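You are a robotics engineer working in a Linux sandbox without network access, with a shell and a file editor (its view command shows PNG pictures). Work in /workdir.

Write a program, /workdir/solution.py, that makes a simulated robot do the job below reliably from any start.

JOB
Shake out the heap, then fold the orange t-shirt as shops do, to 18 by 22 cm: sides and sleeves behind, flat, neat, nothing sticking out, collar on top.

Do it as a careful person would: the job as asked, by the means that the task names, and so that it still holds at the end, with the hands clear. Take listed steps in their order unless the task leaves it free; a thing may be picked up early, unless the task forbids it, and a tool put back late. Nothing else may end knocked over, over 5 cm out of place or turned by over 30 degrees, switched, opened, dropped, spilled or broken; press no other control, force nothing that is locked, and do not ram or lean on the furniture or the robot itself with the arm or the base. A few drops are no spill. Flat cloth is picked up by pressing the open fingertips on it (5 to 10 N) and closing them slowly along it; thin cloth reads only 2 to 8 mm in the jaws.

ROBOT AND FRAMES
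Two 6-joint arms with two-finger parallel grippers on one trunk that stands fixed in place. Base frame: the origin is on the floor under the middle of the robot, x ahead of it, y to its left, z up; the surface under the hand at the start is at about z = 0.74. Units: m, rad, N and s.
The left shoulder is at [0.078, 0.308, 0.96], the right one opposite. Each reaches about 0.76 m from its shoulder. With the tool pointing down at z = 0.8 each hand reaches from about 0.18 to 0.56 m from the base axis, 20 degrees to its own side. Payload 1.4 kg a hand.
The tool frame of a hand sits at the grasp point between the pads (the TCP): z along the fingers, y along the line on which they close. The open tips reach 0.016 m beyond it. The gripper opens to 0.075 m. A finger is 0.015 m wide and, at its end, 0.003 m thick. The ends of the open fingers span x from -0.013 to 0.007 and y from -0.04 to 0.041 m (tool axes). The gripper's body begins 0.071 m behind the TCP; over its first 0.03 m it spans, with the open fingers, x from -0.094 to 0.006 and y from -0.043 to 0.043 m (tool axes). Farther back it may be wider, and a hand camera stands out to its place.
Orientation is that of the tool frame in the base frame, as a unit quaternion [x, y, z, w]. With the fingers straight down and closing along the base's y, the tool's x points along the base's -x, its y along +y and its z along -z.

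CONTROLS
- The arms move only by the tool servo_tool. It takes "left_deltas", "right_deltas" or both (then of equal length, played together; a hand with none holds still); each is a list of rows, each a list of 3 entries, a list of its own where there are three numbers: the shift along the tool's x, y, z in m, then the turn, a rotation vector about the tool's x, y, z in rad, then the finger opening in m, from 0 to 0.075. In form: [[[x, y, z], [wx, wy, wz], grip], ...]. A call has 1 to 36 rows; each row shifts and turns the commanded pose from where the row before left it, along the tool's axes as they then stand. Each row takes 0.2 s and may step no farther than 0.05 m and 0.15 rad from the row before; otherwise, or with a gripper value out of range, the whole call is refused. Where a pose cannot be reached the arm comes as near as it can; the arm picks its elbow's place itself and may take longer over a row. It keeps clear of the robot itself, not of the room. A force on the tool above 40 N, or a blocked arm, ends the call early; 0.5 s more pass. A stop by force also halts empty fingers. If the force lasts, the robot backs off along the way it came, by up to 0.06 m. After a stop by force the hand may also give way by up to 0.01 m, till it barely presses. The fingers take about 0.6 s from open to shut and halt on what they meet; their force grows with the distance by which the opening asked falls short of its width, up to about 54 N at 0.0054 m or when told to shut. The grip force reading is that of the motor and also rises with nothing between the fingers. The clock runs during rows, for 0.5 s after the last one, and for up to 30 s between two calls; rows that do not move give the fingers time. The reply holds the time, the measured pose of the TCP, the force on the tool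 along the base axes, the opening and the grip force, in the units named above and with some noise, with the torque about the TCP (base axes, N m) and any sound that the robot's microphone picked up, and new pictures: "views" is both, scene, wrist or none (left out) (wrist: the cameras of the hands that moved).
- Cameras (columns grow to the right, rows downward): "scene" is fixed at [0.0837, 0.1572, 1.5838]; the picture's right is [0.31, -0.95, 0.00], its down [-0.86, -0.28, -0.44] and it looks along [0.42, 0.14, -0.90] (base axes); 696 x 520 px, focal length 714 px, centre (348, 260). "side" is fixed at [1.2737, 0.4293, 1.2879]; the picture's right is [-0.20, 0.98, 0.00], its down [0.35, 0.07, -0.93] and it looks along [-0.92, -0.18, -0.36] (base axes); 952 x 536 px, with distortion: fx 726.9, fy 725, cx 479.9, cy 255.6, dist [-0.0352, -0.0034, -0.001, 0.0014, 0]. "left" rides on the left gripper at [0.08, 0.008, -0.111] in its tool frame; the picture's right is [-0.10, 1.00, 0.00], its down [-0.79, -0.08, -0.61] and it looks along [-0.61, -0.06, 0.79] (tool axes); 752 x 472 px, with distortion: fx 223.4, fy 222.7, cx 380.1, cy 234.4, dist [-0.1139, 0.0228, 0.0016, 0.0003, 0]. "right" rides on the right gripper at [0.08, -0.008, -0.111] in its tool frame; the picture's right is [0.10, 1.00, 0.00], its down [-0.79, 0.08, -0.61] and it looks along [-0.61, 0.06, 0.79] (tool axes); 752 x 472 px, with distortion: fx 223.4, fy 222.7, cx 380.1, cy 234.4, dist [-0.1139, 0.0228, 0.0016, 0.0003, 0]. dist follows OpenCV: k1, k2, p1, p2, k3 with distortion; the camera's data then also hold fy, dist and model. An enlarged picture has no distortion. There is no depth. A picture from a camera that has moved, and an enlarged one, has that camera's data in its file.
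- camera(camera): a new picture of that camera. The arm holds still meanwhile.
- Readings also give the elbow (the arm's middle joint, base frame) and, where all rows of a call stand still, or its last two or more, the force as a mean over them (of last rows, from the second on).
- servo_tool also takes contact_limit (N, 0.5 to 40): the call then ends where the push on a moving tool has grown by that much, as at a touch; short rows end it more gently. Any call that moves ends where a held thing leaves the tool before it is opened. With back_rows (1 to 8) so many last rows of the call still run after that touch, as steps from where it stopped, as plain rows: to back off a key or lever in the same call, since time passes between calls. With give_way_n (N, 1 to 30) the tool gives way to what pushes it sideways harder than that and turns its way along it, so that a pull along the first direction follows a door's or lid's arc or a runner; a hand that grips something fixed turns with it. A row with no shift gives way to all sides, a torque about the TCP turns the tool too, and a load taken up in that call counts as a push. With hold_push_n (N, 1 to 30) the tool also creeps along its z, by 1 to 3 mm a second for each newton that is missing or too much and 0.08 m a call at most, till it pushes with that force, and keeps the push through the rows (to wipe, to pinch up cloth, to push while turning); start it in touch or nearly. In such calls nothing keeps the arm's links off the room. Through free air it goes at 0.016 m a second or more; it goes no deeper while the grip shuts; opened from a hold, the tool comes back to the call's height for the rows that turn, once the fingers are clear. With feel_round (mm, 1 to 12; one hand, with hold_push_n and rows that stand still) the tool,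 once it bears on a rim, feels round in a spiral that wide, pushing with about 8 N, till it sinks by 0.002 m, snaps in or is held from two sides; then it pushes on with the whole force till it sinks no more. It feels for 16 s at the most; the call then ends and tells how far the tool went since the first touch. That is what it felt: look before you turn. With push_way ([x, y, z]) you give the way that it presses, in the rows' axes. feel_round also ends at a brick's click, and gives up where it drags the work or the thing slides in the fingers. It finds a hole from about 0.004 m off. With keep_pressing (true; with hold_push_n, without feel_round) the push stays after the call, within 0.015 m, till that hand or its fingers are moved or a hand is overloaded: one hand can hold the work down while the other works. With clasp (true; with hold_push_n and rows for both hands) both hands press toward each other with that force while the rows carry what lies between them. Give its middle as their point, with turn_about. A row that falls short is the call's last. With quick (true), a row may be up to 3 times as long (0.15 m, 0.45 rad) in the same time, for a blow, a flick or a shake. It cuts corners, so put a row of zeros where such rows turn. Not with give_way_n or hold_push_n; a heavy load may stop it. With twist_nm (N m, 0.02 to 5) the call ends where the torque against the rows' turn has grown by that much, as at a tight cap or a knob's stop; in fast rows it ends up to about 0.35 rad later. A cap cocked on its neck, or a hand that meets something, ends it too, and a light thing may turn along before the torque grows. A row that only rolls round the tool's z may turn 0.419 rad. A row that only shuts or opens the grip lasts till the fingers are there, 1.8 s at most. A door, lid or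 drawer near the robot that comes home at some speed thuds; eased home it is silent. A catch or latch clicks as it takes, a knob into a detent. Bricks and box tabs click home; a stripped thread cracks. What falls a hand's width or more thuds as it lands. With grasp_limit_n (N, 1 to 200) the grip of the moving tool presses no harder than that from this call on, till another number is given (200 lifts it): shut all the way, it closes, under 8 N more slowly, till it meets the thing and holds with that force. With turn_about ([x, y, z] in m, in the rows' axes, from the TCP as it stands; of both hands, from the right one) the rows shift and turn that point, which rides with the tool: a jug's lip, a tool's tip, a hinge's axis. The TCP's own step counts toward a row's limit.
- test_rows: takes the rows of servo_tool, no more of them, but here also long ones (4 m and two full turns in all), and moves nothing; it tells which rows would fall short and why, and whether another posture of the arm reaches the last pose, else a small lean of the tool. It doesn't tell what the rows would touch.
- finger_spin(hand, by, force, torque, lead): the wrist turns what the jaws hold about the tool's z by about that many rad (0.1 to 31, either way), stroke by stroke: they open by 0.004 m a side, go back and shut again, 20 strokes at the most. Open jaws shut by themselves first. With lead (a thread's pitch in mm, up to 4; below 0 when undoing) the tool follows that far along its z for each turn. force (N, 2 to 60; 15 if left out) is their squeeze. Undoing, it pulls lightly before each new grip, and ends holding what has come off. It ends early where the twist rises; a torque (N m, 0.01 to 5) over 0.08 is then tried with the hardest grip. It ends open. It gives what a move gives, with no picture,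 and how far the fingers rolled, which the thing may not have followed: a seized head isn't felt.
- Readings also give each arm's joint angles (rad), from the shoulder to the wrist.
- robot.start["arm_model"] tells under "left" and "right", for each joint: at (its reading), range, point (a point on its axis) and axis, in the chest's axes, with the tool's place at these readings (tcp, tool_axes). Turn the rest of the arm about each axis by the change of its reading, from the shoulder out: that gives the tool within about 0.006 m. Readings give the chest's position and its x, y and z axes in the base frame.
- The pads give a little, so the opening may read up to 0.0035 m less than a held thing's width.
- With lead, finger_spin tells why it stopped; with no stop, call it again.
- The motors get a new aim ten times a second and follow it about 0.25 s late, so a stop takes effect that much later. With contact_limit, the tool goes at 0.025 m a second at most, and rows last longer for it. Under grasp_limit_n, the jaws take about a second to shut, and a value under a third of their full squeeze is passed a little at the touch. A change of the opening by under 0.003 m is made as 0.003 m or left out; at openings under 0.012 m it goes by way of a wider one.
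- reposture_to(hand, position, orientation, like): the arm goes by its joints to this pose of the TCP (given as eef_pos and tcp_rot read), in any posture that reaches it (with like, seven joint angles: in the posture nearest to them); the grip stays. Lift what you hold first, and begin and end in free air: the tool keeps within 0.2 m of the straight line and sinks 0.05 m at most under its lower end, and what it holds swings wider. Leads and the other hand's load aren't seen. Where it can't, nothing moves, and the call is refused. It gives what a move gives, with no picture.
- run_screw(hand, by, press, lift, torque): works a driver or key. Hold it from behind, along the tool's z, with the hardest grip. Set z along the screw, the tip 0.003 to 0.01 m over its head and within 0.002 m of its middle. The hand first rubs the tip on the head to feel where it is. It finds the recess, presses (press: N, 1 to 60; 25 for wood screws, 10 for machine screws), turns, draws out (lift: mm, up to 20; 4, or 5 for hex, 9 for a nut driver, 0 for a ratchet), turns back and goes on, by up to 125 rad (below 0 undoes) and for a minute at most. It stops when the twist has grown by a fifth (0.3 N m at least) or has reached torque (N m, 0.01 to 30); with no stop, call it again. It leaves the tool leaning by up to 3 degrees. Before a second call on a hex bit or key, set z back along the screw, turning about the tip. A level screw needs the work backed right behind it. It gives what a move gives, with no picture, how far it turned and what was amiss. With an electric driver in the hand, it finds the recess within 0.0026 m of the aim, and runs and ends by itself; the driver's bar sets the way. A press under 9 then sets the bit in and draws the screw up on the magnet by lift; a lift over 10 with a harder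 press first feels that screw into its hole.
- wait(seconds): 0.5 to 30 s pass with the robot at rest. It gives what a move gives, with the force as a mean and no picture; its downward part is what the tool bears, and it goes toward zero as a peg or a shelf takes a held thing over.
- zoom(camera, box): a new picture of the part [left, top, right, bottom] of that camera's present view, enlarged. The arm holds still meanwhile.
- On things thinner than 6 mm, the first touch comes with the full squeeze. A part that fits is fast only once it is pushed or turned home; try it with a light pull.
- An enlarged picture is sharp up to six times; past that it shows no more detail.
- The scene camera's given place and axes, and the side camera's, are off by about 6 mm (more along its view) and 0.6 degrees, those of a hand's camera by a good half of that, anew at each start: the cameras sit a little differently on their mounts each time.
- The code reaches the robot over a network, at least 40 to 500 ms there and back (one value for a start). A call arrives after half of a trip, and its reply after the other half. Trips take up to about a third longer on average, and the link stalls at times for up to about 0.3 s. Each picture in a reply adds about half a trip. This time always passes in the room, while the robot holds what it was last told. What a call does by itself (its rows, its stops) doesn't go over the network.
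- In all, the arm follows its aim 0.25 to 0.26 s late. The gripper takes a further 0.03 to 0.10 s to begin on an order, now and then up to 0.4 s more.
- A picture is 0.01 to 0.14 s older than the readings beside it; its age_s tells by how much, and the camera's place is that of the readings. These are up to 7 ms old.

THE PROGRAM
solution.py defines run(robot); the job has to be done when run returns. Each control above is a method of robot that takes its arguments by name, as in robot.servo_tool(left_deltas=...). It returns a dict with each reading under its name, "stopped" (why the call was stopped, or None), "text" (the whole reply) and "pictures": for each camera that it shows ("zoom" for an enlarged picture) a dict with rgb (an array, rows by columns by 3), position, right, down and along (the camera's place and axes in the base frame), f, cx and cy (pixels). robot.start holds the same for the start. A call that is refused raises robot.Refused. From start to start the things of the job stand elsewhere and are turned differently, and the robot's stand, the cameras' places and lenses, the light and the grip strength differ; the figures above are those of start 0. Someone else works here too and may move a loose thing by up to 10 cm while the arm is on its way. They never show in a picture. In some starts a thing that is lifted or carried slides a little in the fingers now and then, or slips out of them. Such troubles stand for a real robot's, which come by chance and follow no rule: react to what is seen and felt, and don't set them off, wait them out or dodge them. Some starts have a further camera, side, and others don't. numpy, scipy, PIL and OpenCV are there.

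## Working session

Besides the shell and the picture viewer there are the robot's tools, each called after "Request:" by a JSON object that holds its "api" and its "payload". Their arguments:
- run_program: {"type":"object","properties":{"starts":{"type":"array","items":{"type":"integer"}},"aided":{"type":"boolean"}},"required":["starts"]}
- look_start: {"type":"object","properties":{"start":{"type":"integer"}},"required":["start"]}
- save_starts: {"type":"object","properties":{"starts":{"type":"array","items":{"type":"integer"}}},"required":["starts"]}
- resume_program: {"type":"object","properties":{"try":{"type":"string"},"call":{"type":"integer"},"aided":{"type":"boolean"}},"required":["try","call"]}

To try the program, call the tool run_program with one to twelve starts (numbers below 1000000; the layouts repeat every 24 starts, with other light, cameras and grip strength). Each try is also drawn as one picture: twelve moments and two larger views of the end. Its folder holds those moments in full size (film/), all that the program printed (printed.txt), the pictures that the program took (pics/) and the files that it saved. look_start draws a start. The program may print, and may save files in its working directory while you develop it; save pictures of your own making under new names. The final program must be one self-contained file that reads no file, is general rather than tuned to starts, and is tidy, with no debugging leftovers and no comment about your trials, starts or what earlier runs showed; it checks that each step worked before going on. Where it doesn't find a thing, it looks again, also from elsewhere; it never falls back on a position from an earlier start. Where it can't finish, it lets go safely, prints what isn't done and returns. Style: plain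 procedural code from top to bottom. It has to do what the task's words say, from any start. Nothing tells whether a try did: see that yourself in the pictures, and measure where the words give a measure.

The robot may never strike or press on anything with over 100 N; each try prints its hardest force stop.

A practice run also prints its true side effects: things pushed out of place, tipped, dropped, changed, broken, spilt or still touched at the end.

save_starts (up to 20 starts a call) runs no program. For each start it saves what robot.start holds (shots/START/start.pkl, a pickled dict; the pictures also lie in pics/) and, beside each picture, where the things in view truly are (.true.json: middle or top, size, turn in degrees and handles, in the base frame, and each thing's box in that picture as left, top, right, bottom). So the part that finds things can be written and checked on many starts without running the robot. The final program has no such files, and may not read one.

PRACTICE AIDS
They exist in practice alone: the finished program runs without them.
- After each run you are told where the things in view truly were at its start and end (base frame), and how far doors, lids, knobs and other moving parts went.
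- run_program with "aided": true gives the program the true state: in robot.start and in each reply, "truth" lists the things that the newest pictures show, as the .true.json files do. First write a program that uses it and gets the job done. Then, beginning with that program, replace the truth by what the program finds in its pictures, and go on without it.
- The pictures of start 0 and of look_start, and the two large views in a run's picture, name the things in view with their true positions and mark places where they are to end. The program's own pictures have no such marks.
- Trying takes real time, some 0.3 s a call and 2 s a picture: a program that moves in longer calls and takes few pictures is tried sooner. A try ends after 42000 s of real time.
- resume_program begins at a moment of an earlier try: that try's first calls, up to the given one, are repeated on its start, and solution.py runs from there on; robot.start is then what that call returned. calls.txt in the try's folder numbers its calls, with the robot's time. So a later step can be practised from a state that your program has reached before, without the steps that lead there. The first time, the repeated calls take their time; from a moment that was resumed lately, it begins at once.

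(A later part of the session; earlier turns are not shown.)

```bash
cd /workdir/dev; sed -n 1,420p job.py
```

```text
# ---------------------------------------------------------------- finding the shirt
# A frame is the middle of the hem and the shirt's axes: u across it, away from the robot, and v toward the collar.

HEM_CORNER, NECK_POINT, SLEEVE_TIP = np.array([0.157, 0]), np.array([0.053, 0.443]), np.array([0.245, 0.335])
FAR_SIDE = np.array([(0, 0), HEM_CORNER, (0.157, 0.262), (0.195, 0.255), SLEEVE_TIP, NECK_POINT, (0.01, 0.428)])
HEM_OUT, SHOULDER_OUT = np.array([0.71, -0.71]), np.array([0.49, 0.87])
NEAR = np.array([-1, 1])

OVERVIEW = {"left": headed("left", (0.3, 0.44, 1.15), 0.25, 0.0),
            "right": headed("right", (0.33, -0.08, 1.08), 2.0, 0.0)}
END_VIEW = {"left": headed("left", (0.32, 0.56, 1.04), -0.9, 0.0),
            "right": headed("right", (0.33, -0.03, 0.98), 1.57, 0.0)}
SIDE_VIEW = {"left": headed("left", (0.33, 0.45, 1.0), -1.0, 0.0),
             "right": headed("right", (0.3, -0.12, 0.98), 0.7, 0.0)}
MIDDLE_VIEW = {"left": headed("left", (0.33, 0.24, 1.0), -1.57, 0.0, tilt=0.2),
               "right": headed("right", (0.33, -0.03, 1.0), 1.57, 0.0)}
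PARKED = {"left": headed("left", (0.28, 0.53, 1.0), -1.2), "right": headed("right", (0.28, -0.27, 1.0), 1.5)}


def frame_at(origin, angle):
    return np.array(origin, float), np.array([direction(angle - np.pi / 2), direction(angle)])


def placed(frame, points):
    return frame[0] + np.asarray(points) @ frame[1]


def local(frame, points):
    return (points - frame[0]) @ frame[1].T


def survey(robot):
    """Charts the table from several places, and gives the shirt's outline."""
    take_readings(robot.start)
    for hand in HANDS:
        aim[hand], droop[hand], shift[hand] = measured(hand) + (0.075,), np.zeros(3), np.zeros(3)
    views = [new_view(hand, robot.start["pictures"][hand]) for hand in HANDS]
    for poses, cameras in ((SIDE_VIEW, "wrist"), (OVERVIEW, "both")):
        views += [new_view(*shot) for shot in move(robot, poses, views=cameras).items()]
    chart_table(views)
    mask = shirt_mask(views)
    chart_room(views, mask)
    snap(views, mask); note('survey', [int(v['agreed']) for v in views], cast); pickle.dump(table, open('table.pkl', 'wb'))  #dev
    return mask


def look(robot, *stands):
    """Brings hands to one stand after another from which they see well; gives the shirt's outline and the views."""
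    ways, views = [{hand: drawn_back(hand, 0.88) for hand in stands[0]}], []
    if span() < 0.24:  # the hands stand side by side, and have to pass each other before they turn
        ways.append({"left": to(ways[0]["left"][0] + (0.01, 0.15, 0.02))})
    for poses in stands:
        cameras = "both" if poses is stands[-1] and poses is not MIDDLE_VIEW else "wrist"
        views += views_of(move(robot, *ways, poses, poses, views=cameras, **BRISK))
        ways = []
    mask = shirt_mask(views)
    if stands[-1] is OVERVIEW:
        chart_room(views, mask)
    snap(views, mask, truth(), '.look'); note(DEV['stage'], 'look', [int(v.get('agreed', 0)) for v in views], 'area', mask.sum() * CELL ** 2, told())
    return mask, views


def is_shirt(mask):
    return mask.sum() * CELL ** 2 > 0.015


def find_shirt(robot):
    """The shirt's outline and the views of it, looked for from one place after another."""
    for stands in ((END_VIEW, OVERVIEW), (MIDDLE_VIEW,), (SIDE_VIEW,)):
        mask, views = look(robot, *stands)
        if is_shirt(mask):
            return mask, views
    raise Setback("the shirt is not to be seen on the table")


def ends_of(mask):
    """The outline's two corners that lie farthest apart, the left one first, each with the way that it points."""
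    hull = GRID[tuple(cv2.convexHull(np.argwhere(mask))[:, 0].T)]
    left, right = sorted(hull[list(divmod(cdist(hull, hull).argmax(), len(hull)))], key=lambda end: -end[1])
    return tip_of(mask, unit(left - right)), tip_of(mask, unit(right - left))


def fit_far_side(mask):
    """The frame in which the far side of a flat shirt best fits the outline, and how far off it is on average."""
    rim = np.concatenate([np.linspace(a, b, int(np.linalg.norm(b - a) / 0.015), endpoint=False)
                          for a, b in zip(FAR_SIDE, FAR_SIDE[1:])])
    off = CELL * (distance_transform_edt(mask) + distance_transform_edt(~mask) - 0.5)
    shifts = 0.004 * (np.indices((41, 41)).reshape(2, -1).T - 20)
    fits = []
    for angle in np.arange(1.1, 2.1, 0.03):
        axes = frame_at((0, 0), angle)[1]
        origins = GRID[mask].mean(0) - np.array([0.03, 0.22]) @ axes + shifts
        misfits = np.minimum(off[cells(origins[:, None] + rim @ axes)], 0.03).mean(1)
        fits.append((frame_at(origins[misfits.argmin()], angle), misfits.min()))
    return min(fits, key=lambda fit: fit[1])


def corner_of(mask, frame, expected, outward, within=0.07):
    return farthest(mask, outward @ frame[1], placed(frame, expected), within)


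def edge_at(mask, frame, side, level):
    """The u of the outline's near (side -1) or far (side 1) edge at this v."""
    points = local(frame, GRID[mask])
    across = points[abs(points[:, 1] - level) < 0.015, 0]
    if len(across) < 30:
        raise Setback("the shirt doesn't lie as it should")
    return side * np.percentile(side * across, 99)


def end_at(mask, frame, side, across):
    """The v of the outline's hem (side -1) or top (side 1) at this u."""
    return edge_at(mask, (frame[0], frame[1][::-1]), side, across)


def shows_print(views, mask):
    """Whether the yellow or the blue of the print on the shirt's chest is to be seen."""
    inside = shaped(shaped(mask, cv2.MORPH_CLOSE, 0.04), cv2.MORPH_ERODE, 0.016)
    counts = []
    for view in views:
        tints, light = tints_of(cv2.GaussianBlur(from_above(view, 0.01), (0, 0), 0.7))
        magenta, warmth = cv2.split(tints - view["table_tint"])
        lit = inside & (light > 3.6)
        yellow = shaped(lit & (warmth > 0.45) & (magenta < 0.15), cv2.MORPH_OPEN, 0.002)
        blue = shaped(lit & (warmth < 0.0) & (magenta > 0.4), cv2.MORPH_OPEN, 0.002)
        counts.append(yellow.sum() + blue.sum())
    note('  print', counts)
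    return max(counts) > 30


# ---------------------------------------------------------------- shaking out

MIDDLE = 0.13  # the y about which both hands reach equally well
CREASE = 0.08  # the u at which the cloth is creased; a fold bulges out beyond it
HALF_WIDTH = 0.09


def take_heap(robot, mask):
    """Takes the heap by its two ends. The left hand first draws the right one to where the other hand reaches it."""
    stage('draw')
    left, right = ends_of(mask)
    if np.linalg.norm(right[0] - ARM_BASE["right"]) > 0.54:
        wish = {"left": grip(*right, -1.0, end_near)}
        start = pinch(robot, wish)["left"][0]
        left_end = left[0] + wish["left"]["point"] - right[0]
        goal = left_end + 0.37 * unit(np.array([0.37, -0.1]) - left_end)
        move(robot, {"left": above("left", 0.04), "right": PARKED["right"]},
             {"left": headed("left", at((start + goal) / 2, 0.8), -1.0)},
             {"left": headed("left", at(goal, 0.775), -1.2)}, step=0.04)
        check_hold(["left"])
        brush_off(robot, {"left": unit(goal - left_end)})
        stage('ends')
        left, right = ends_of(look(robot, OVERVIEW)[0])
    pinch(robot, {"left": grip(*left, -0.9, end_near), "right": grip(*right, 0.9, end_near)})


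def take_trailing_end(robot, holder):
    """One hand shakes the shirt and trails it over the table; the other takes the trailing end."""
    stage('tail1')
    side, other = (1, "right") if holder == "left" else (-1, "left")
    move(robot, {holder: to(at(aim[holder][0], max(aim[holder][0][2], 0.92))), other: PARKED[other]},
         {holder: headed(holder, (0.33, MIDDLE, 1.34), -side)})
    shake(robot, [holder])
    stage('tail2')
    move(robot, {holder: to((0.33, MIDDLE - 0.08 * side, 1.29))},
         {holder: headed(holder, (0.33, MIDDLE + 0.35 * side, 0.86), -side)})
    check_hold([holder])
    mask, _ = look(robot, {other: END_VIEW[other]})
    end = farthest(mask, np.array([0, -side]))
    pinch(robot, {other: grip(*tip_of(mask, unit(end - aim[holder][0][:2])), side)})


def pair(x, z, width):
    """Aims for both hands, side by side and facing each other."""
    return {"left": headed("left", (x, MIDDLE + width / 2, z), -1.3, tilt=0.3),
            "right": headed("right", (x, MIDDLE - width / 2, z), 1.3, tilt=0.3)}


def shake_spread(robot, poses):
    """Lifts the shirt between both hands, draws it taut and shakes it; gives the hands' distance."""
    lifted = {hand: above(hand, 0.1) for hand in HANDS}
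    lifted["left"][0][1] = max(aim["left"][0][1], aim["right"][0][1] + 0.2)
    move(robot, lifted, poses)
    width = stretch(robot)
    shake(robot, HANDS)
    return width


def shake_and_trail(robot, drop, reach):
    """Shakes the shirt, which hangs down this far, and lays its lower part on the table while the hands go forward.
    Gives the outline of that part and the hands' distance."""
    width = shake_spread(robot, pair(0.33, TABLE + drop + 0.11, np.clip(span(), 0.21, 0.42)))
    ways = [pair(x, TABLE + drop + height, width) for x, height in ((0.26, 0.075), (0.27, -0.005), (reach, -0.205))]
    views = views_of(move(robot, *ways, views="both"))
    check_hold(HANDS)
    snap(views, shirt_mask(views), truth(), '.look'); note(DEV['stage'], held_names(), width, told())
    return shirt_mask(views) & (GRID[..., 0] < reach - 0.06), width


def is_hem(mask, left, right):
    """Whether the outline between two corners is straight, square and as wide as the hem."""
    width = np.linalg.norm(left - right)
    frame = frame_at((left + right) / 2, angle_of(left - right) - np.pi / 2)
    inner = placed(frame, list(product(np.linspace(-1, 1, 7) * (width / 2 - 0.025), (0.02, 0.06))))
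    return 0.265 < width < 0.335 and mask[cells(inner)].all() and local(frame, GRID[mask])[:, 1].min() > -0.02


def hold_by_hem(robot):
    """Changes holds till the shirt hangs by its sleeves and its hem lies flat. Then takes it by the hem: the left
    hand at the corner, the right one at the crease."""
    moved = None
    for _ in range(6):
        stage('pair')
        mask, width = shake_and_trail(robot, SLEEVE_TIP[1], 0.46)
        left, right = (farthest(mask, np.array([-1, side])) for side in (0.6, -0.6))
        if width > 0.35 and is_hem(mask, left, right):
            along = unit(left - right)
            outward, inset = along[::-1] * (-1, 1), HEM_CORNER[0] - HALF_WIDTH
            let_go(robot, HANDS)
            pinch(robot, {"left": grip(left - 0.02 * along, outward, -1.57, edge_near, tilt=0.3),
                          "right": grip(right + inset * along, outward, 1.57, edge_near, tilt=0.3)})
            return
        lies_left = (left + right)[1] / 2 + (right - left)[0] > MIDDLE
        moved = {"left": "right", "right": "left", None: "left" if lies_left else "right"}[moved]
        side = 1 if moved == "left" else -1
        note('  ->', moved)
        let_go(robot, [moved])
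        pinch(robot, {moved: grip(*tip_of(mask, unit(np.array([-1, 0.35 * side]))), -0.9 * side)})
    raise Setback("the shirt doesn't come to hang by its sleeves")


def hold_lengthwise(robot):
    """Shakes the shirt by its hem, then takes the right side of the collar with the left hand."""
    stage('hem')
    mask, width = shake_and_trail(robot, NECK_POINT[1] - 0.015, 0.5)
    if not 0.18 < width < 0.3:
        raise Setback("the shirt doesn't hang by its hem")
    shoulder = farthest(mask, np.array([-1, -0.3])) + (0.01, -0.018)
    move(robot, {"left": to(opening=0.04)}, {"left": above("left", 0.05)},
         {"left": headed("left", (0.32, 0.24, 0.98), -1.0)}, **BRISK)
    pinch(robot, {"left": grip(shoulder, -direction(0.5), -0.6, edge_near, inward=direction(0.95), tilt=0.1)})
    move(robot, {"left": to(aim["left"][0] + (0, 0.11, 0.1))})


def lay_place(x, reached):
    """The frame, with the hem's middle this far out, in which the open shirt has room, the left hand reaches its far
    sleeve and the right hand this point of it."""
    rim = [HEM_CORNER, (0.1, 0), (0.157, 0.06), (0.2, 0.13), (0.26, 0.2), SLEEVE_TIP, NECK_POINT, NEAR * NECK_POINT]

    def cost(frame):
        hem, sleeve = placed(frame, [reached, SLEEVE_TIP])
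        faults = np.r_[0.035 - table["room"][cells(placed(frame, rim))],
                       3 * (np.linalg.norm(hem - ARM_BASE["right"]) - 0.58),
                       3 * (np.linalg.norm(sleeve - ARM_BASE["left"]) - 0.59)]
        return np.sum(np.maximum(faults, 0)) + 0.1 * abs(frame[0][1] - MIDDLE) + 0.1 * abs(frame[1][1, 0])

    frame = min((frame_at((x, y), angle) for y in np.arange(0.06, 0.3, 0.01) for angle in np.arange(1.48, 1.7, 0.03)),
                key=cost)
    note('place', frame[0], np.degrees(angle_of(frame[1][1])), cost(frame))
    return frame


def lay(robot, frame, creases, width, heading):
    """Lays the hanging shirt down toward the robot, far sleeve first, and draws it smooth; the hands have it this far
    apart, each at its crease."""
    ways = []
    lines = np.linspace(SLEEVE_TIP[0] + 0.025, -creases["right"], 8)
    for line, ahead in [(line, 0.03) for line in lines] + [(lines[-1], 0)]:
        spots = {}
        for hand, edge, level in (("left", SLEEVE_TIP[0], 0.015 + width), ("right", HEM_CORNER[0], 0.015)):
            hanging = max(line + creases[hand], 0)
            spot = placed(frame, (min(hanging - creases[hand], edge) + ahead, level))
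            spots[hand] = np.array([max(spot[0], 0.224), spot[1], TABLE + FINGERTIP + 0.008 + hanging])
        reach = spots["right"][:2] - ARM_BASE["right"]
        spots["right"][:2] = ARM_BASE["right"] + unit(reach) * min(np.linalg.norm(reach), 0.71)
        spots["left"] = spots["right"] + unit(spots["left"] - spots["right"]) * width
        ways.append({"left": headed("left", spots["left"], heading), "right": headed("right", spots["right"], 1.15)})
    move(robot, ways[0], *ways, step=0.045)
    note('laid', width, [(h, measured(h)[0], reading[h + '_width']) for h in HANDS], told())
    check_hold(HANDS)
    if P['wipe']: brush_off(robot, {"left": frame[1][1], "right": -frame[1][1]})  #dev
    else: let_go(robot, HANDS)  #dev


def shake_and_lay(robot, frame, creases, width, heading, slope=0.0):
    """Shakes the shirt, held by a shoulder and the hem at least this far apart, and lays it down in a frame."""
    y = frame[0][1] + 0.005
    width = shake_spread(robot, {"left": headed("left", (0.4, y + width, 1.17 + slope), heading),
                                 "right": headed("right", (0.4, y, 1.17), 1.15)})
    note('spread', width)
    if not 0.33 < width < 0.47:
        raise Setback("the shirt doesn't hang by a shoulder and the hem")
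    lay(robot, frame, creases, width + P['taut'], heading)


def spread_out(robot):
    """Shakes the shirt that both hands have by its sleeves, by its hem and by one side, and lays it open."""
    hold_by_hem(robot)
    hold_lengthwise(robot)
    stage('long')
    shake_and_lay(robot, lay_place(0.31, (CREASE, 0)), {"left": 0.055, "right": HALF_WIDTH}, 0.34, -1.3, P['slope'])


# ---------------------------------------------------------------- folding

LANE = 0.325  # the x of the line along which both hands reach the strip's sides


def turn_over(robot, mask, frame, last):
    """Lifts the shirt by the line of its far crease, shakes it and lays it down on its other face. The side beyond
    the crease comes to lie on top."""
    stage('turn')
    outward = SHOULDER_OUT @ frame[1]
    shoulder = edge_near(mask, placed(frame, (0.097, 0.415)), outward)
    hem = placed(frame, (0.095, end_at(mask, frame, -1, 0.095)))
    held = pinch(robot, {"left": grip(shoulder, outward, -0.5, edge_near),
                         "right": grip(hem, -frame[1][1], 0.0, edge_near)})
    note('  T holds', [local(frame, held[h][0]) for h in HANDS], 'edge', edge_at(mask, frame, 1, 0.05))
    frame = lay_place(0.33, (-CREASE, 0)) if last else lay_place(0.31, (CREASE, 0))
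    shake_and_lay(robot, frame, dict.fromkeys(HANDS, CREASE), span(), -0.4)


def frame_by_fold(mask, frame):
    """The frame in which the near fold and the hem lie where they should."""
    low, high = (placed(frame, (edge_at(mask, frame, -1, level), level)) for level in (0.07, 0.35))
    frame = frame_at(low, angle_of(high - low))
    return placed(frame, (HALF_WIDTH, end_at(mask, frame, -1, HALF_WIDTH))), frame[1]


def lay_face_down(robot):
    """Turns the open shirt over till it lies flat on its face, its near side folded in; gives its outline and frame."""
    face_up = True
    for turns in range(6):
        stage('flat')
        mask, views = find_shirt(robot)
        frame, misfit = fit_far_side(mask)
        face_up = shows_print(views, mask) or not face_up
        note('fit', misfit, frame[0], round(np.degrees(angle_of(frame[1][1]))), 'face_up', face_up, 'true', true_face_up())
        profile(mask, frame)
        if misfit > 0.0135:
            break
        askew = max(abs(edge_at(mask, frame, -1, level) + HALF_WIDTH) for level in (0.07, 0.35))
        if turns and not face_up and misfit < 0.008 and askew < 0.018 + 0.004 * turns:
            return mask, frame_by_fold(mask, frame)
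        turn_over(robot, mask, frame, face_up)
    raise Setback("the shirt doesn't come to lie flat")


def fold_over(robot, frame, wish, along):
    """The left hand takes a point of the far side over the crease, and this much along it."""
    start, orientation = pinch(robot, {"left": wish})["left"]
    u, v = local(frame, start)
    carry_over(robot, start, orientation, placed(frame, (2 * CREASE - u, v + along)))


def fold_sides(robot):
    """Lays the shirt on its face, the near side folded in, and takes the far side over: first by its sleeve, then by
    the hem's corner."""
    mask, frame = lay_face_down(robot)
    stage('far')
    across, along = frame[1]
    tip = corner_of(mask, frame, SLEEVE_TIP, np.array([1, 0.15]))
    fold_over(robot, frame, grip(tip, unit(across + 0.15 * along), 1.0, inward=-across, aside=-0.004 * along), -0.005)
    mask, _ = find_shirt(robot)
    profile(mask, frame)
    stage('tuck')
    edge = edge_at(mask, frame, 1, 0.03)
    if edge > HALF_WIDTH + 0.02:
        corner = placed(frame, (edge, end_at(mask, frame, -1, edge - 0.025) + 0.025))
        fold_over(robot, frame, grip(corner, across, -1.57, edge_near, tilt=0.25), 0.0)


def strip_frame(mask):
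    """The frame of the shirt with both sides folded in, and its length."""
    frame = frame_at((0, 0), np.pi / 2)
    for _ in range(2):
        levels = local(frame, GRID[mask])[:, 1]
        low, high = (placed(frame, ((edge_at(mask, frame, -1, level) + edge_at(mask, frame, 1, level)) / 2, level))
                     for level in (levels.min() + 0.07, levels.max() - 0.08))
        frame = frame_at(low, angle_of(high - low))
    bottom, top = end_at(mask, frame, -1, 0), max(end_at(mask, frame, 1, across) for across in (-0.05, 0.05))
    width = np.ptp(np.percentile(local(frame, GRID[mask])[:, 0], (0.3, 99.7)))
    profile(mask, (placed(frame, (0, bottom)), frame[1]))
    note('strip', placed(frame, (0, bottom)), round(np.degrees(angle_of(frame[1][1]))), top - bottom, width)
    if not (0.38 < top - bottom < 0.46 and width < 0.225):
        raise Setback("the sides don't lie folded in")
    return (placed(frame, (0, bottom)), frame[1]), top - bottom


def side_grip(mask, frame, side, end, inset):
    """A grip of the strip's near (side -1) or far (side 1) edge, this far from its hem (end -1) or top (end 1).
    The hand leans away from the one on the other side."""
    level = end_at(mask, frame, end, side * 0.065) - end * inset
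    point = placed(frame, (edge_at(mask, frame, side, level), level))
    return grip(point, side * frame[1][0], -1.3 * side, edge_near, tilt=0.55)


def pinch_both_sides(robot, mask, frame, end, inset):
    grips = {"left": side_grip(mask, frame, 1, end, inset), "right": side_grip(mask, frame, -1, end, inset)}
    move(robot, {hand: to((grips[hand]["point"][0], *aim[hand][0][1:])) for hand in HANDS}, **BRISK)
    return pinch(robot, grips)


def draw_by_hem(robot, mask, frame):
    """Draws the strip to the right; the left hand, reaching across, falls a little behind."""
    stage('drag')
    held = pinch_both_sides(robot, mask, frame, -1, 0.02)
    goal = frame_at((LANE, -0.14), 1.49)
    spots = {hand: local(frame, held[hand][0]) * (1.12, 1) for hand in HANDS}
    arrivals = stances_for({hand: (placed(goal, spots[hand]), goal[1][0], heading, 0.55)
                            for hand, heading in zip(HANDS, (-1.3, 1.3))})
    move(robot, {hand: tips_at(hand, placed(frame, spots[hand] - (0, 0.025)), 0.014, held[hand][1]) for hand in HANDS},
         *({hand: tips_at(hand, placed(goal, spots[hand] - (0, on)), height, arrivals[hand]) for hand in HANDS}
           for on, height in ((-0.005, 0.016), (0, 0.01))), step=0.035)
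    check_hold(HANDS)
    let_go(robot, HANDS)
```

```bash
cd /workdir/dev; sed -n '421,$p' job.py; cat devlog.py
```

```text
def swing_top(robot, mask, frame, by):
    """Moves the strip's top this far away from the robot."""
    stage('nudge')
    spot, stance = pinch(robot, {"left": side_grip(mask, frame, 1, 1, 0.03)})["left"]
    move(robot, *({"left": tips_at("left", spot + (share * by, 0.008), 0.012, stance)} for share in (0, 1)), step=0.02)
    let_go(robot, ["left"])


def bring_into_reach(robot):
    """Moves the strip to where both hands reach its shoulders; gives its outline, frame and length."""
    stage('strip')
    mask, _ = find_shirt(robot)
    for _ in range(5):
        frame, length = strip_frame(mask)
        x, y = placed(frame, (0, length))
        if y > 0.32:
            draw_by_hem(robot, mask, frame)
        elif not -0.025 < x - LANE < 0.025:
            swing_top(robot, mask, frame, LANE - x)
        else:
            return mask, frame, length
        mask, _ = look(robot, MIDDLE_VIEW)
    raise Setback("the shirt doesn't come within reach")


def carry_shoulders_over(robot, mask, frame, length):
    """Takes both shoulders over toward the hem. They stop short of it, for the pinched end comes down turned back."""
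    stage('half')
    held = pinch_both_sides(robot, mask, frame, 1, 0.018)
    note('  held', [local(frame, held[h][0]) for h in HANDS])
    ways = []
    for angle in np.linspace(0.55, np.pi, 8):
        share = angle / np.pi
        ways.append({})
        for hand, side in zip(HANDS, (1, -1)):
            u, v = local(frame, held[hand][0])
            radius = v - length / 2
            spot = (u + 0.018 * side - 0.008 * share, length / 2 + radius * np.cos(angle) + P['short'] * share)
            height = 0.6 * radius * np.sin(angle) + 0.035 * share
            ways[-1][hand] = tips_at(hand, placed(frame, spot), height, held[hand][1])
    move(robot, *ways, step=0.035)
    check_hold(HANDS)
    let_go(robot, HANDS)


def look_at_packet(robot):
    """The outline of the shirt that is folded in half, and how much of its print shows."""
    mask, views = look(robot, MIDDLE_VIEW)
    if not is_shirt(mask):
        raise Setback("the shirt is not to be seen on the table")
    mask = hull_of(shirt_mask(views, 0.015))
    snap(views, mask, truth(), '.packet')
    return mask, shows_print(views, mask)


def unroll_collar(robot, mask, frame):
    """The left hand pins the fold down, and the right one strokes the turned-back collar over the hem."""
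    stage('unroll')
    fold = end_at(mask, frame, 1, 0)
    middle = (edge_at(mask, frame, -1, fold - 0.04) + edge_at(mask, frame, 1, fold - 0.04)) / 2
    note('  fold', fold, middle, 'bottom', end_at(mask, frame, -1, 0))
    across, along = frame[1]
    pinning, stroking = turn(-0.7 * at(across, 0)) @ facing(angle_of(across)), facing(angle_of(along), 0.45)

    def both(pin, stroke):
        """Aims for the fingertips, each given by how far it is beyond the fold and how high."""
        return {"left": tips_at("left", placed(frame, (middle, fold + pin[0])), pin[1], pinning, 0.0),
                "right": tips_at("right", placed(frame, (middle, fold + stroke[0])), stroke[1], stroking, 0.07)}

    shift.update({hand: np.zeros(3) for hand in HANDS})
    ways = both((0.14, 0.16), (-0.08, 0.16)), both((0.08, 0.09), (-0.05, 0.09)), both((0, 0.065), (-0.044, 0.06))
    for view in views_of(move(robot, *ways, both((-0.005, 0.06), (-0.045, 0.055)), views="wrist")):
        hand = view["camera"]
        shift[hand] = view["error"][3:] + (measured(hand)[0] - aim[hand][0]) * (0.8, 0.5, 0.5)
        note('  shift', hand, shift[hand], view['agreed'])
    move(robot, *(both((-0.02, pin), (-0.049, stroke)) for pin, stroke in
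                  ((0.03, 0.055), (0, 0.04), (-0.004, 0.025), (-0.004, 0.015))), step=0.03)
    note('  pinned', [(measured(h)[0], reading[h + '_ft_force']) for h in HANDS], told())
    move(robot, both((-0.02, -0.004), (-0.105, 0.016)), both((-0.02, -0.004), (-0.24, 0.018)), step=0.022)
    move(robot, {hand: above(hand, 0.06) for hand in HANDS})


def fold_in_half(robot):
    """Folds the strip so that the chest and the collar come to lie on top, and measures what has come of it."""
    mask, frame, length = bring_into_reach(robot)
    carry_shoulders_over(robot, mask, frame, length)
    mask, _ = look_at_packet(robot)
    for _ in range(1):
        unroll_collar(robot, mask, frame)
        stage('end')
        mask, face_up = look_at_packet(robot)
        size = np.sort(cv2.minAreaRect(np.argwhere(mask).astype(np.float32))[1]) * CELL
        note('END', size, mask.sum() * CELL ** 2 / size.prod(), face_up, 'v', end_at(mask, frame, -1, 0), end_at(mask, frame, 1, 0), told(), DEV.get('truth', {}).get('corners'))


# ---------------------------------------------------------------- the whole job

def withdraw(robot, hands):
    """Lets go, and takes one hand after the other up and out of the way; a hand that is held up steps aside first."""
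    for hand in hands:
        side = 1 if hand == "left" else -1
        for dodge in ((0, 0, 0), (0, 0.08 * side, 0.02), (0.05, 0.04 * side, 0.05), (-0.05, 0.04 * side, 0.05)):
            try:
                move(robot, {hand: to(aim[hand][0] + dodge, None, 0.04)})
                move(robot, {hand: drawn_back(hand, 0.9)}, {hand: to(aim[hand][0] + (0, 0.1 * side, 0.17))}, {hand: PARKED[hand]})
                break
            except Setback:
                note('WITHDRAW held up', hand)
                continue


def carriers():
    """The hands that hold the shirt up."""
    return [hand for hand in HANDS if holds_cloth(hand) and aim[hand][0][2] > 0.85]


def twice(robot, step):
    """Does a step, and after a setback that leaves the shirt on the table tries it once more."""
    try:
        step(robot)
    except Setback as setback:
        note('SETBACK (first)', setback)
        if carriers():
            raise
        withdraw(robot, HANDS)
        step(robot)


def take_up_anew(robot, attempt):
    """Gets the shirt into both hands again after a setback; each attempt takes it by another end."""
    holder = max(carriers(), key=lambda hand: aim[hand][0][2], default=None)
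    withdraw(robot, [hand for hand in HANDS if hand != holder])
    if holder is None:
        holder, way = "left", direction(np.pi / 2 + (0, 0, 0.7, -0.6)[attempt % 4])
        pinch(robot, {holder: grip(*tip_of(find_shirt(robot)[0], way), -0.3)})
    take_trailing_end(robot, holder)


def run(robot):
    robot = Logged(robot); n = startno()  #dev
    P.update(slope=(0, 0.12)[n % 2], taut=(-0.004, 0.004)[n // 2 % 2], wipe=(n + n // 4) % 2, short=0.085); note(P)  #dev
    stage('survey')
    mask = survey(robot)
    for attempt in range(8):
        try:
            if attempt == 0 and is_shirt(mask):
                take_heap(robot, mask)
            else:
                take_up_anew(robot, attempt)
            spread_out(robot)
            twice(robot, fold_sides)
            twice(robot, fold_in_half)
            return
        except Cap: return  #dev
        except Setback as setback:
            note('SETBACK', setback)
            stage('setback')
            if time.time() - DEV['t0'] > 4000: return  #dev
    withdraw(robot, HANDS)


# ---- development only
import os, pickle, time
np.set_printoptions(precision=3, suppress=True, linewidth=200)
DEV = {'n': 0, 'stage': '', 't0': time.time()}
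def note(*a):
    a = [round(float(x), 4) if isinstance(x, (float, np.floating)) else x for x in a]
    with open('log.txt', 'a') as f: print(f"[{DEV['n']} t{reading.get('t',0)}]", *a, file=f)
def stage(name):
    DEV['stage'] = name
    if 'mock' in DEV: DEV['mock'].stage(name)
def startno():
    return int(os.getcwd().split('start')[-1].split('_')[0])
def tryno():
    return int(os.getcwd().split('/')[-1].split('_')[0])
class Cap(Exception): pass
class Logged:
    def __init__(s, robot):
        s.robot = robot; s.start = robot.start; s.Refused = robot.Refused
        pickle.dump(robot.start, open('start.pkl', 'wb'))
    def __getattr__(s, name):
        def call(**kw):
            t = time.time(); r = getattr(s.robot, name)(**kw); DEV['n'] += 1
            lean = dict(r, pictures={c: {k: v for k, v in p.items() if k != 'rgb'} for c, p in r.get('pictures', {}).items()})
            if 'truth' in r:
                lean['truth'] = [x for x in r['truth'] if 'shirt' in x['name']]
                if lean['truth']: DEV['truth'] = lean['truth'][0]
            with open('calls.pkl', 'ab') as f: pickle.dump((DEV['n'], name, kw, lean, time.time() - t), f)
            if time.time() - DEV['t0'] > DEV.get('cap', 8500): note('CAP'); DEV['cap'] = 1e9; raise Cap
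            if r.get('stopped'): note('STOPPED', r['stopped'])
            if 'out of reach' in r.get('text', ''): note('SHORT', r['text'][r['text'].index('out of reach') - 11:][:220].split('\n')[0])
            return r
        return call
def snap(views, mask=None, marks=(), tag=''):
    lean = [dict(v, rgb=cv2.imencode('.jpg', v['rgb'], [1, 95])[1]) for v in views]
    with open('views.pkl', 'ab') as f:
        pickle.dump(dict(n=DEV['n'], tag=DEV['stage'] + tag, views=lean, mask=None if mask is None else np.packbits(mask), marks=np.array(marks), truth=DEV.get('truth'),
                         aim=dict(aim), hands={h: measured(h) for h in aim}, state=(dict(droop), dict(cast), dict(shift))), f)
def truth():
    t = DEV.get('truth'); return np.array(t['own_corners'] + [t['neck']]) if t else np.zeros((5, 3))
def told():
    t = DEV.get('truth'); return f"open {t['lies_open']} top {t['top_z']} {truth().ravel()}" if t else ''
def held_names():
    d = np.array([np.linalg.norm(truth() - measured(h)[0], axis=1) for h in HANDS]); return [(int(x.argmin()), round(float(x.min()), 3)) for x in d]
def profile(mask, frame):
    points = local(frame, GRID[mask]); ends = np.percentile(points[:, 1], [0.2, 99.8])
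    rows = [np.percentile(points[abs(points[:, 1] - v) < 0.008, 0], [0.5, 99.5]) for v in np.linspace(ends[0] + 0.02, ends[1] - 0.05, 7)]
    note('  profile', ends, np.array(rows).T.ravel())
P = {}
def true_face_up():
    c = truth(); return float(np.sign(np.cross(c[1] - c[0], c[4] - c[0])[2]))
```

```bash
cd /workdir; ls runs | tail -15; cat dev/ov.sh; grep -h -E "pinned|fold |shift (left|right)|END" runs/029_start1*/log.txt | cut -c1-330
```

```text
026_start96
027_start96
028_start96
029_start100
029_start101
029_start102
029_start103
029_start104
029_start105
029_start106
029_start107
029_start108
029_start109
029_start110
029_start111
for d in /workdir/runs/$1_start*; do echo "== ${d##*/} $(head -1 $d/log.txt | cut -c7-90)"; grep -E "SETBACK|STOPPED|SHORT|CAP|WITHDRAW|\] (pair|hem|END|strip) [^l]|\] fit|\]   fold" $d/log.txt | sed -E 's/ \[ ?[-0-9. ]{60,}.*//' | cut -c1-${2:-125}; done
[199 t425.3]   fold 0.2024 0.0011 bottom -0.0117
[200 t429.6]   shift right [ 0.001 -0.001 -0.004] 22.0
[200 t429.6]   shift left [0.003 0.011 0.006] 40.0
[201 t431.4]   pinned [(array([0.319, 0.049, 0.758]), [-1.2, 2.5, 7.6]), (array([0.318, 0.021, 0.778]), [-0.4, 1.0, 2.0])] open 0.24 top 0.808 [ 0.371 -0.144  0.757  0.27  -0.113  0.757  0.369 -0.065  0.774  0.26  -0.026  0.752  0.334 -0.002  0.762]
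[204 t437.3] END [0.183 0.227] 0.9413 True v -0.0256 0.1947 open 0.25 top 0.792 [ 0.372 -0.149  0.755  0.284 -0.128  0.753  0.372 -0.076  0.761  0.259 -0.027  0.752  0.33  -0.146  0.757] [[0.403, -0.147, 0.743], [0.406, 0.051, 0.755], [0.239, 0.057, 0.77], [0.248, -0.144, 0.754]]
[85 t209.8]   fold 0.2141 -0.003 bottom 0.0038
[86 t214.4]   shift right [0.001 0.004 0.002] 25.0
[86 t214.4]   shift left [0.006 0.002 0.001] 41.0
[87 t216.5]   pinned [(array([0.313, 0.059, 0.759]), [-0.6, 2.4, 6.6]), (array([0.315, 0.017, 0.771]), [0.1, 1.7, 0.8])] open 0.25 top 0.806 [ 0.384 -0.133  0.756  0.274 -0.111  0.747  0.381 -0.04   0.76   0.269 -0.031  0.748  0.322 -0.014  0.758]
[90 t223.0] END [0.19  0.232] 0.9338 True v -0.0138 0.2082 open 0.27 top 0.781 [ 0.389 -0.135  0.759  0.275 -0.111  0.746  0.384 -0.046  0.758  0.27  -0.037  0.749  0.336 -0.142  0.746] [[0.412, -0.135, 0.752], [0.396, 0.068, 0.766], [0.231, 0.063, 0.762], [0.226, -0.133, 0.746]]
[83 t200.5]   fold 0.2044 -0.0074 bottom 0.0072
[84 t205.2]   shift right [ 0.002 -0.006 -0.001] 20.0
[84 t205.2]   shift left [ 0.002 -0.    -0.004] 58.0
[85 t207.0]   pinned [(array([0.315, 0.056, 0.763]), [-1.0, 1.5, 5.3]), (array([0.312, 0.018, 0.774]), [0.0, 0.8, 1.4])] open 0.25 top 0.805 [ 0.367 -0.126  0.752  0.262 -0.1    0.746  0.376 -0.065  0.777  0.27  -0.054  0.75   0.321  0.005  0.764]
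[88 t213.5] END [0.188 0.242] 0.9041 True v -0.0301 0.202 open 0.28 top 0.78 [ 0.365 -0.128  0.748  0.263 -0.1    0.749  0.379 -0.078  0.767  0.272 -0.056  0.749  0.338 -0.161  0.742] [[0.406, -0.13, 0.742], [0.389, 0.063, 0.757], [0.224, 0.052, 0.765], [0.247, -0.155, 0.744]]
[77 t174.2]   fold 0.206 0.0006 bottom 0.004
[78 t178.6]   shift right [0.001 0.    0.002] 17.0
[78 t178.6]   shift left [ 0.004  0.01  -0.007] 43.0
[79 t180.5]   pinned [(array([0.326, 0.048, 0.768]), [-0.9, 1.6, 6.3]), (array([0.326, 0.018, 0.773]), [0.7, -0.8, 1.7])] open 0.25 top 0.802 [ 0.381 -0.133  0.754  0.293 -0.084  0.755  0.398 -0.042  0.775  0.311 -0.045  0.75   0.304  0.001  0.766]
[82 t187.0] END [0.192 0.228] 0.9382 True v -0.024 0.198 open 0.27 top 0.789 [ 0.39  -0.136  0.745  0.299 -0.093  0.746  0.404 -0.063  0.759  0.313 -0.055  0.748  0.324 -0.145  0.743] [[0.399, -0.141, 0.75], [0.424, 0.054, 0.754], [0.233, 0.046, 0.767], [0.253, -0.155, 0.761]]
[77 t177.3]   fold 0.2104 -0.0038 bottom 0.004
[78 t181.7]   shift right [0.    0.005 0.007] 23.0
[78 t181.7]   shift left [-0.    -0.002  0.005] 59.0
[79 t183.7]   pinned [(array([0.32 , 0.061, 0.757]), [-2.3, 2.1, 5.3]), (array([0.321, 0.012, 0.767]), [-1.7, -2.2, 1.4])] open 0.26 top 0.805 [ 0.387 -0.127  0.756  0.291 -0.102  0.758  0.373 -0.064  0.763  0.306 -0.023  0.75   0.334 -0.009  0.771]
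[82 t189.5] END [0.192 0.234] 0.9385 True v -0.0201 0.2043 open 0.27 top 0.779 [ 0.389 -0.13   0.754  0.298 -0.107  0.754  0.376 -0.078  0.754  0.307 -0.027  0.75   0.337 -0.134  0.744] [[0.405, -0.134, 0.755], [0.406, 0.065, 0.76], [0.224, 0.061, 0.756], [0.224, -0.113, 0.753]]
[84 t211.5]   fold 0.1984 -0.0038 bottom -0.002
[85 t215.9]   shift right [0.    0.    0.002] 7.0
[85 t215.9]   shift left [ 0.003  0.003 -0.001] 54.0
[86 t217.8]   pinned [(array([0.324, 0.048, 0.757]), [0.7, 1.7, 3.0]), (array([0.323, 0.01 , 0.772]), [-1.1, -0.6, 1.4])] open 0.25 top 0.806 [ 0.379 -0.139  0.76   0.29  -0.133  0.757  0.385 -0.05   0.768  0.295 -0.055  0.755  0.301 -0.012  0.77 ]
[89 t223.9] END [0.19  0.232] 0.923 True v -0.0315 0.1921 open 0.27 top 0.781 [ 0.381 -0.149  0.756  0.295 -0.138  0.747  0.391 -0.073  0.763  0.296 -0.062  0.749  0.31  -0.155  0.742] [[0.418, 0.034, 0.752], [0.236, 0.056, 0.754], [0.226, -0.138, 0.744], [0.408, -0.142, 0.742]]
[86 t199.4]   fold 0.1987 -0.0091 bottom 0.0056
[87 t203.7]   shift right [ 0.004 -0.005 -0.002] 10.0
[87 t203.7]   shift left [-0.001 -0.004 -0.003] 55.0
[88 t205.3]   pinned [(array([0.313, 0.054, 0.756]), [-0.5, 1.2, 2.2]), (array([0.308, 0.011, 0.774]), [-0.5, -0.3, 1.3])] open 0.24 top 0.812 [ 0.383 -0.128  0.758  0.279 -0.111  0.746  0.376 -0.058  0.769  0.293 -0.043  0.747  0.324 -0.006  0.765]
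[91 t211.5] END [0.187 0.242] 0.9326 True v -0.042 0.1943 open 0.28 top 0.789 [ 0.387 -0.131  0.75   0.281 -0.117  0.746  0.378 -0.078  0.764  0.294 -0.048  0.749  0.326 -0.17   0.742] [[0.412, -0.123, 0.752], [0.393, 0.05, 0.764], [0.221, 0.048, 0.755], [0.242, -0.167, 0.752]]
[177 t458.7]   fold 0.202 -0.0072 bottom 0.008
[178 t463.7]   shift right [-0.006 -0.008 -0.003] 0.0
[178 t463.7]   shift left [-0.004  0.    -0.002] 55.0
[179 t466.2]   pinned [(array([0.318, 0.055, 0.757]), [-1.3, 1.2, 5.7]), (array([0.312, 0.006, 0.773]), [-0.2, -1.1, 6.4])] open 0.23 top 0.804 [ 0.362 -0.135  0.756  0.303 -0.108  0.757  0.367 -0.074  0.781  0.257 -0.046  0.755  0.323 -0.015  0.771]
[182 t473.5] END [0.179 0.184] 0.8726 True v -0.0741 0.088 open 0.22 top 0.808 [ 0.356 -0.25   0.76   0.299 -0.22   0.754  0.366 -0.213  0.765  0.257 -0.155  0.756  0.307 -0.173  0.78 ] [[0.41, -0.091, 0.757], [0.245, -0.043, 0.748], [0.218, -0.208, 0.742], [0.377, -0.256, 0.752]]
```

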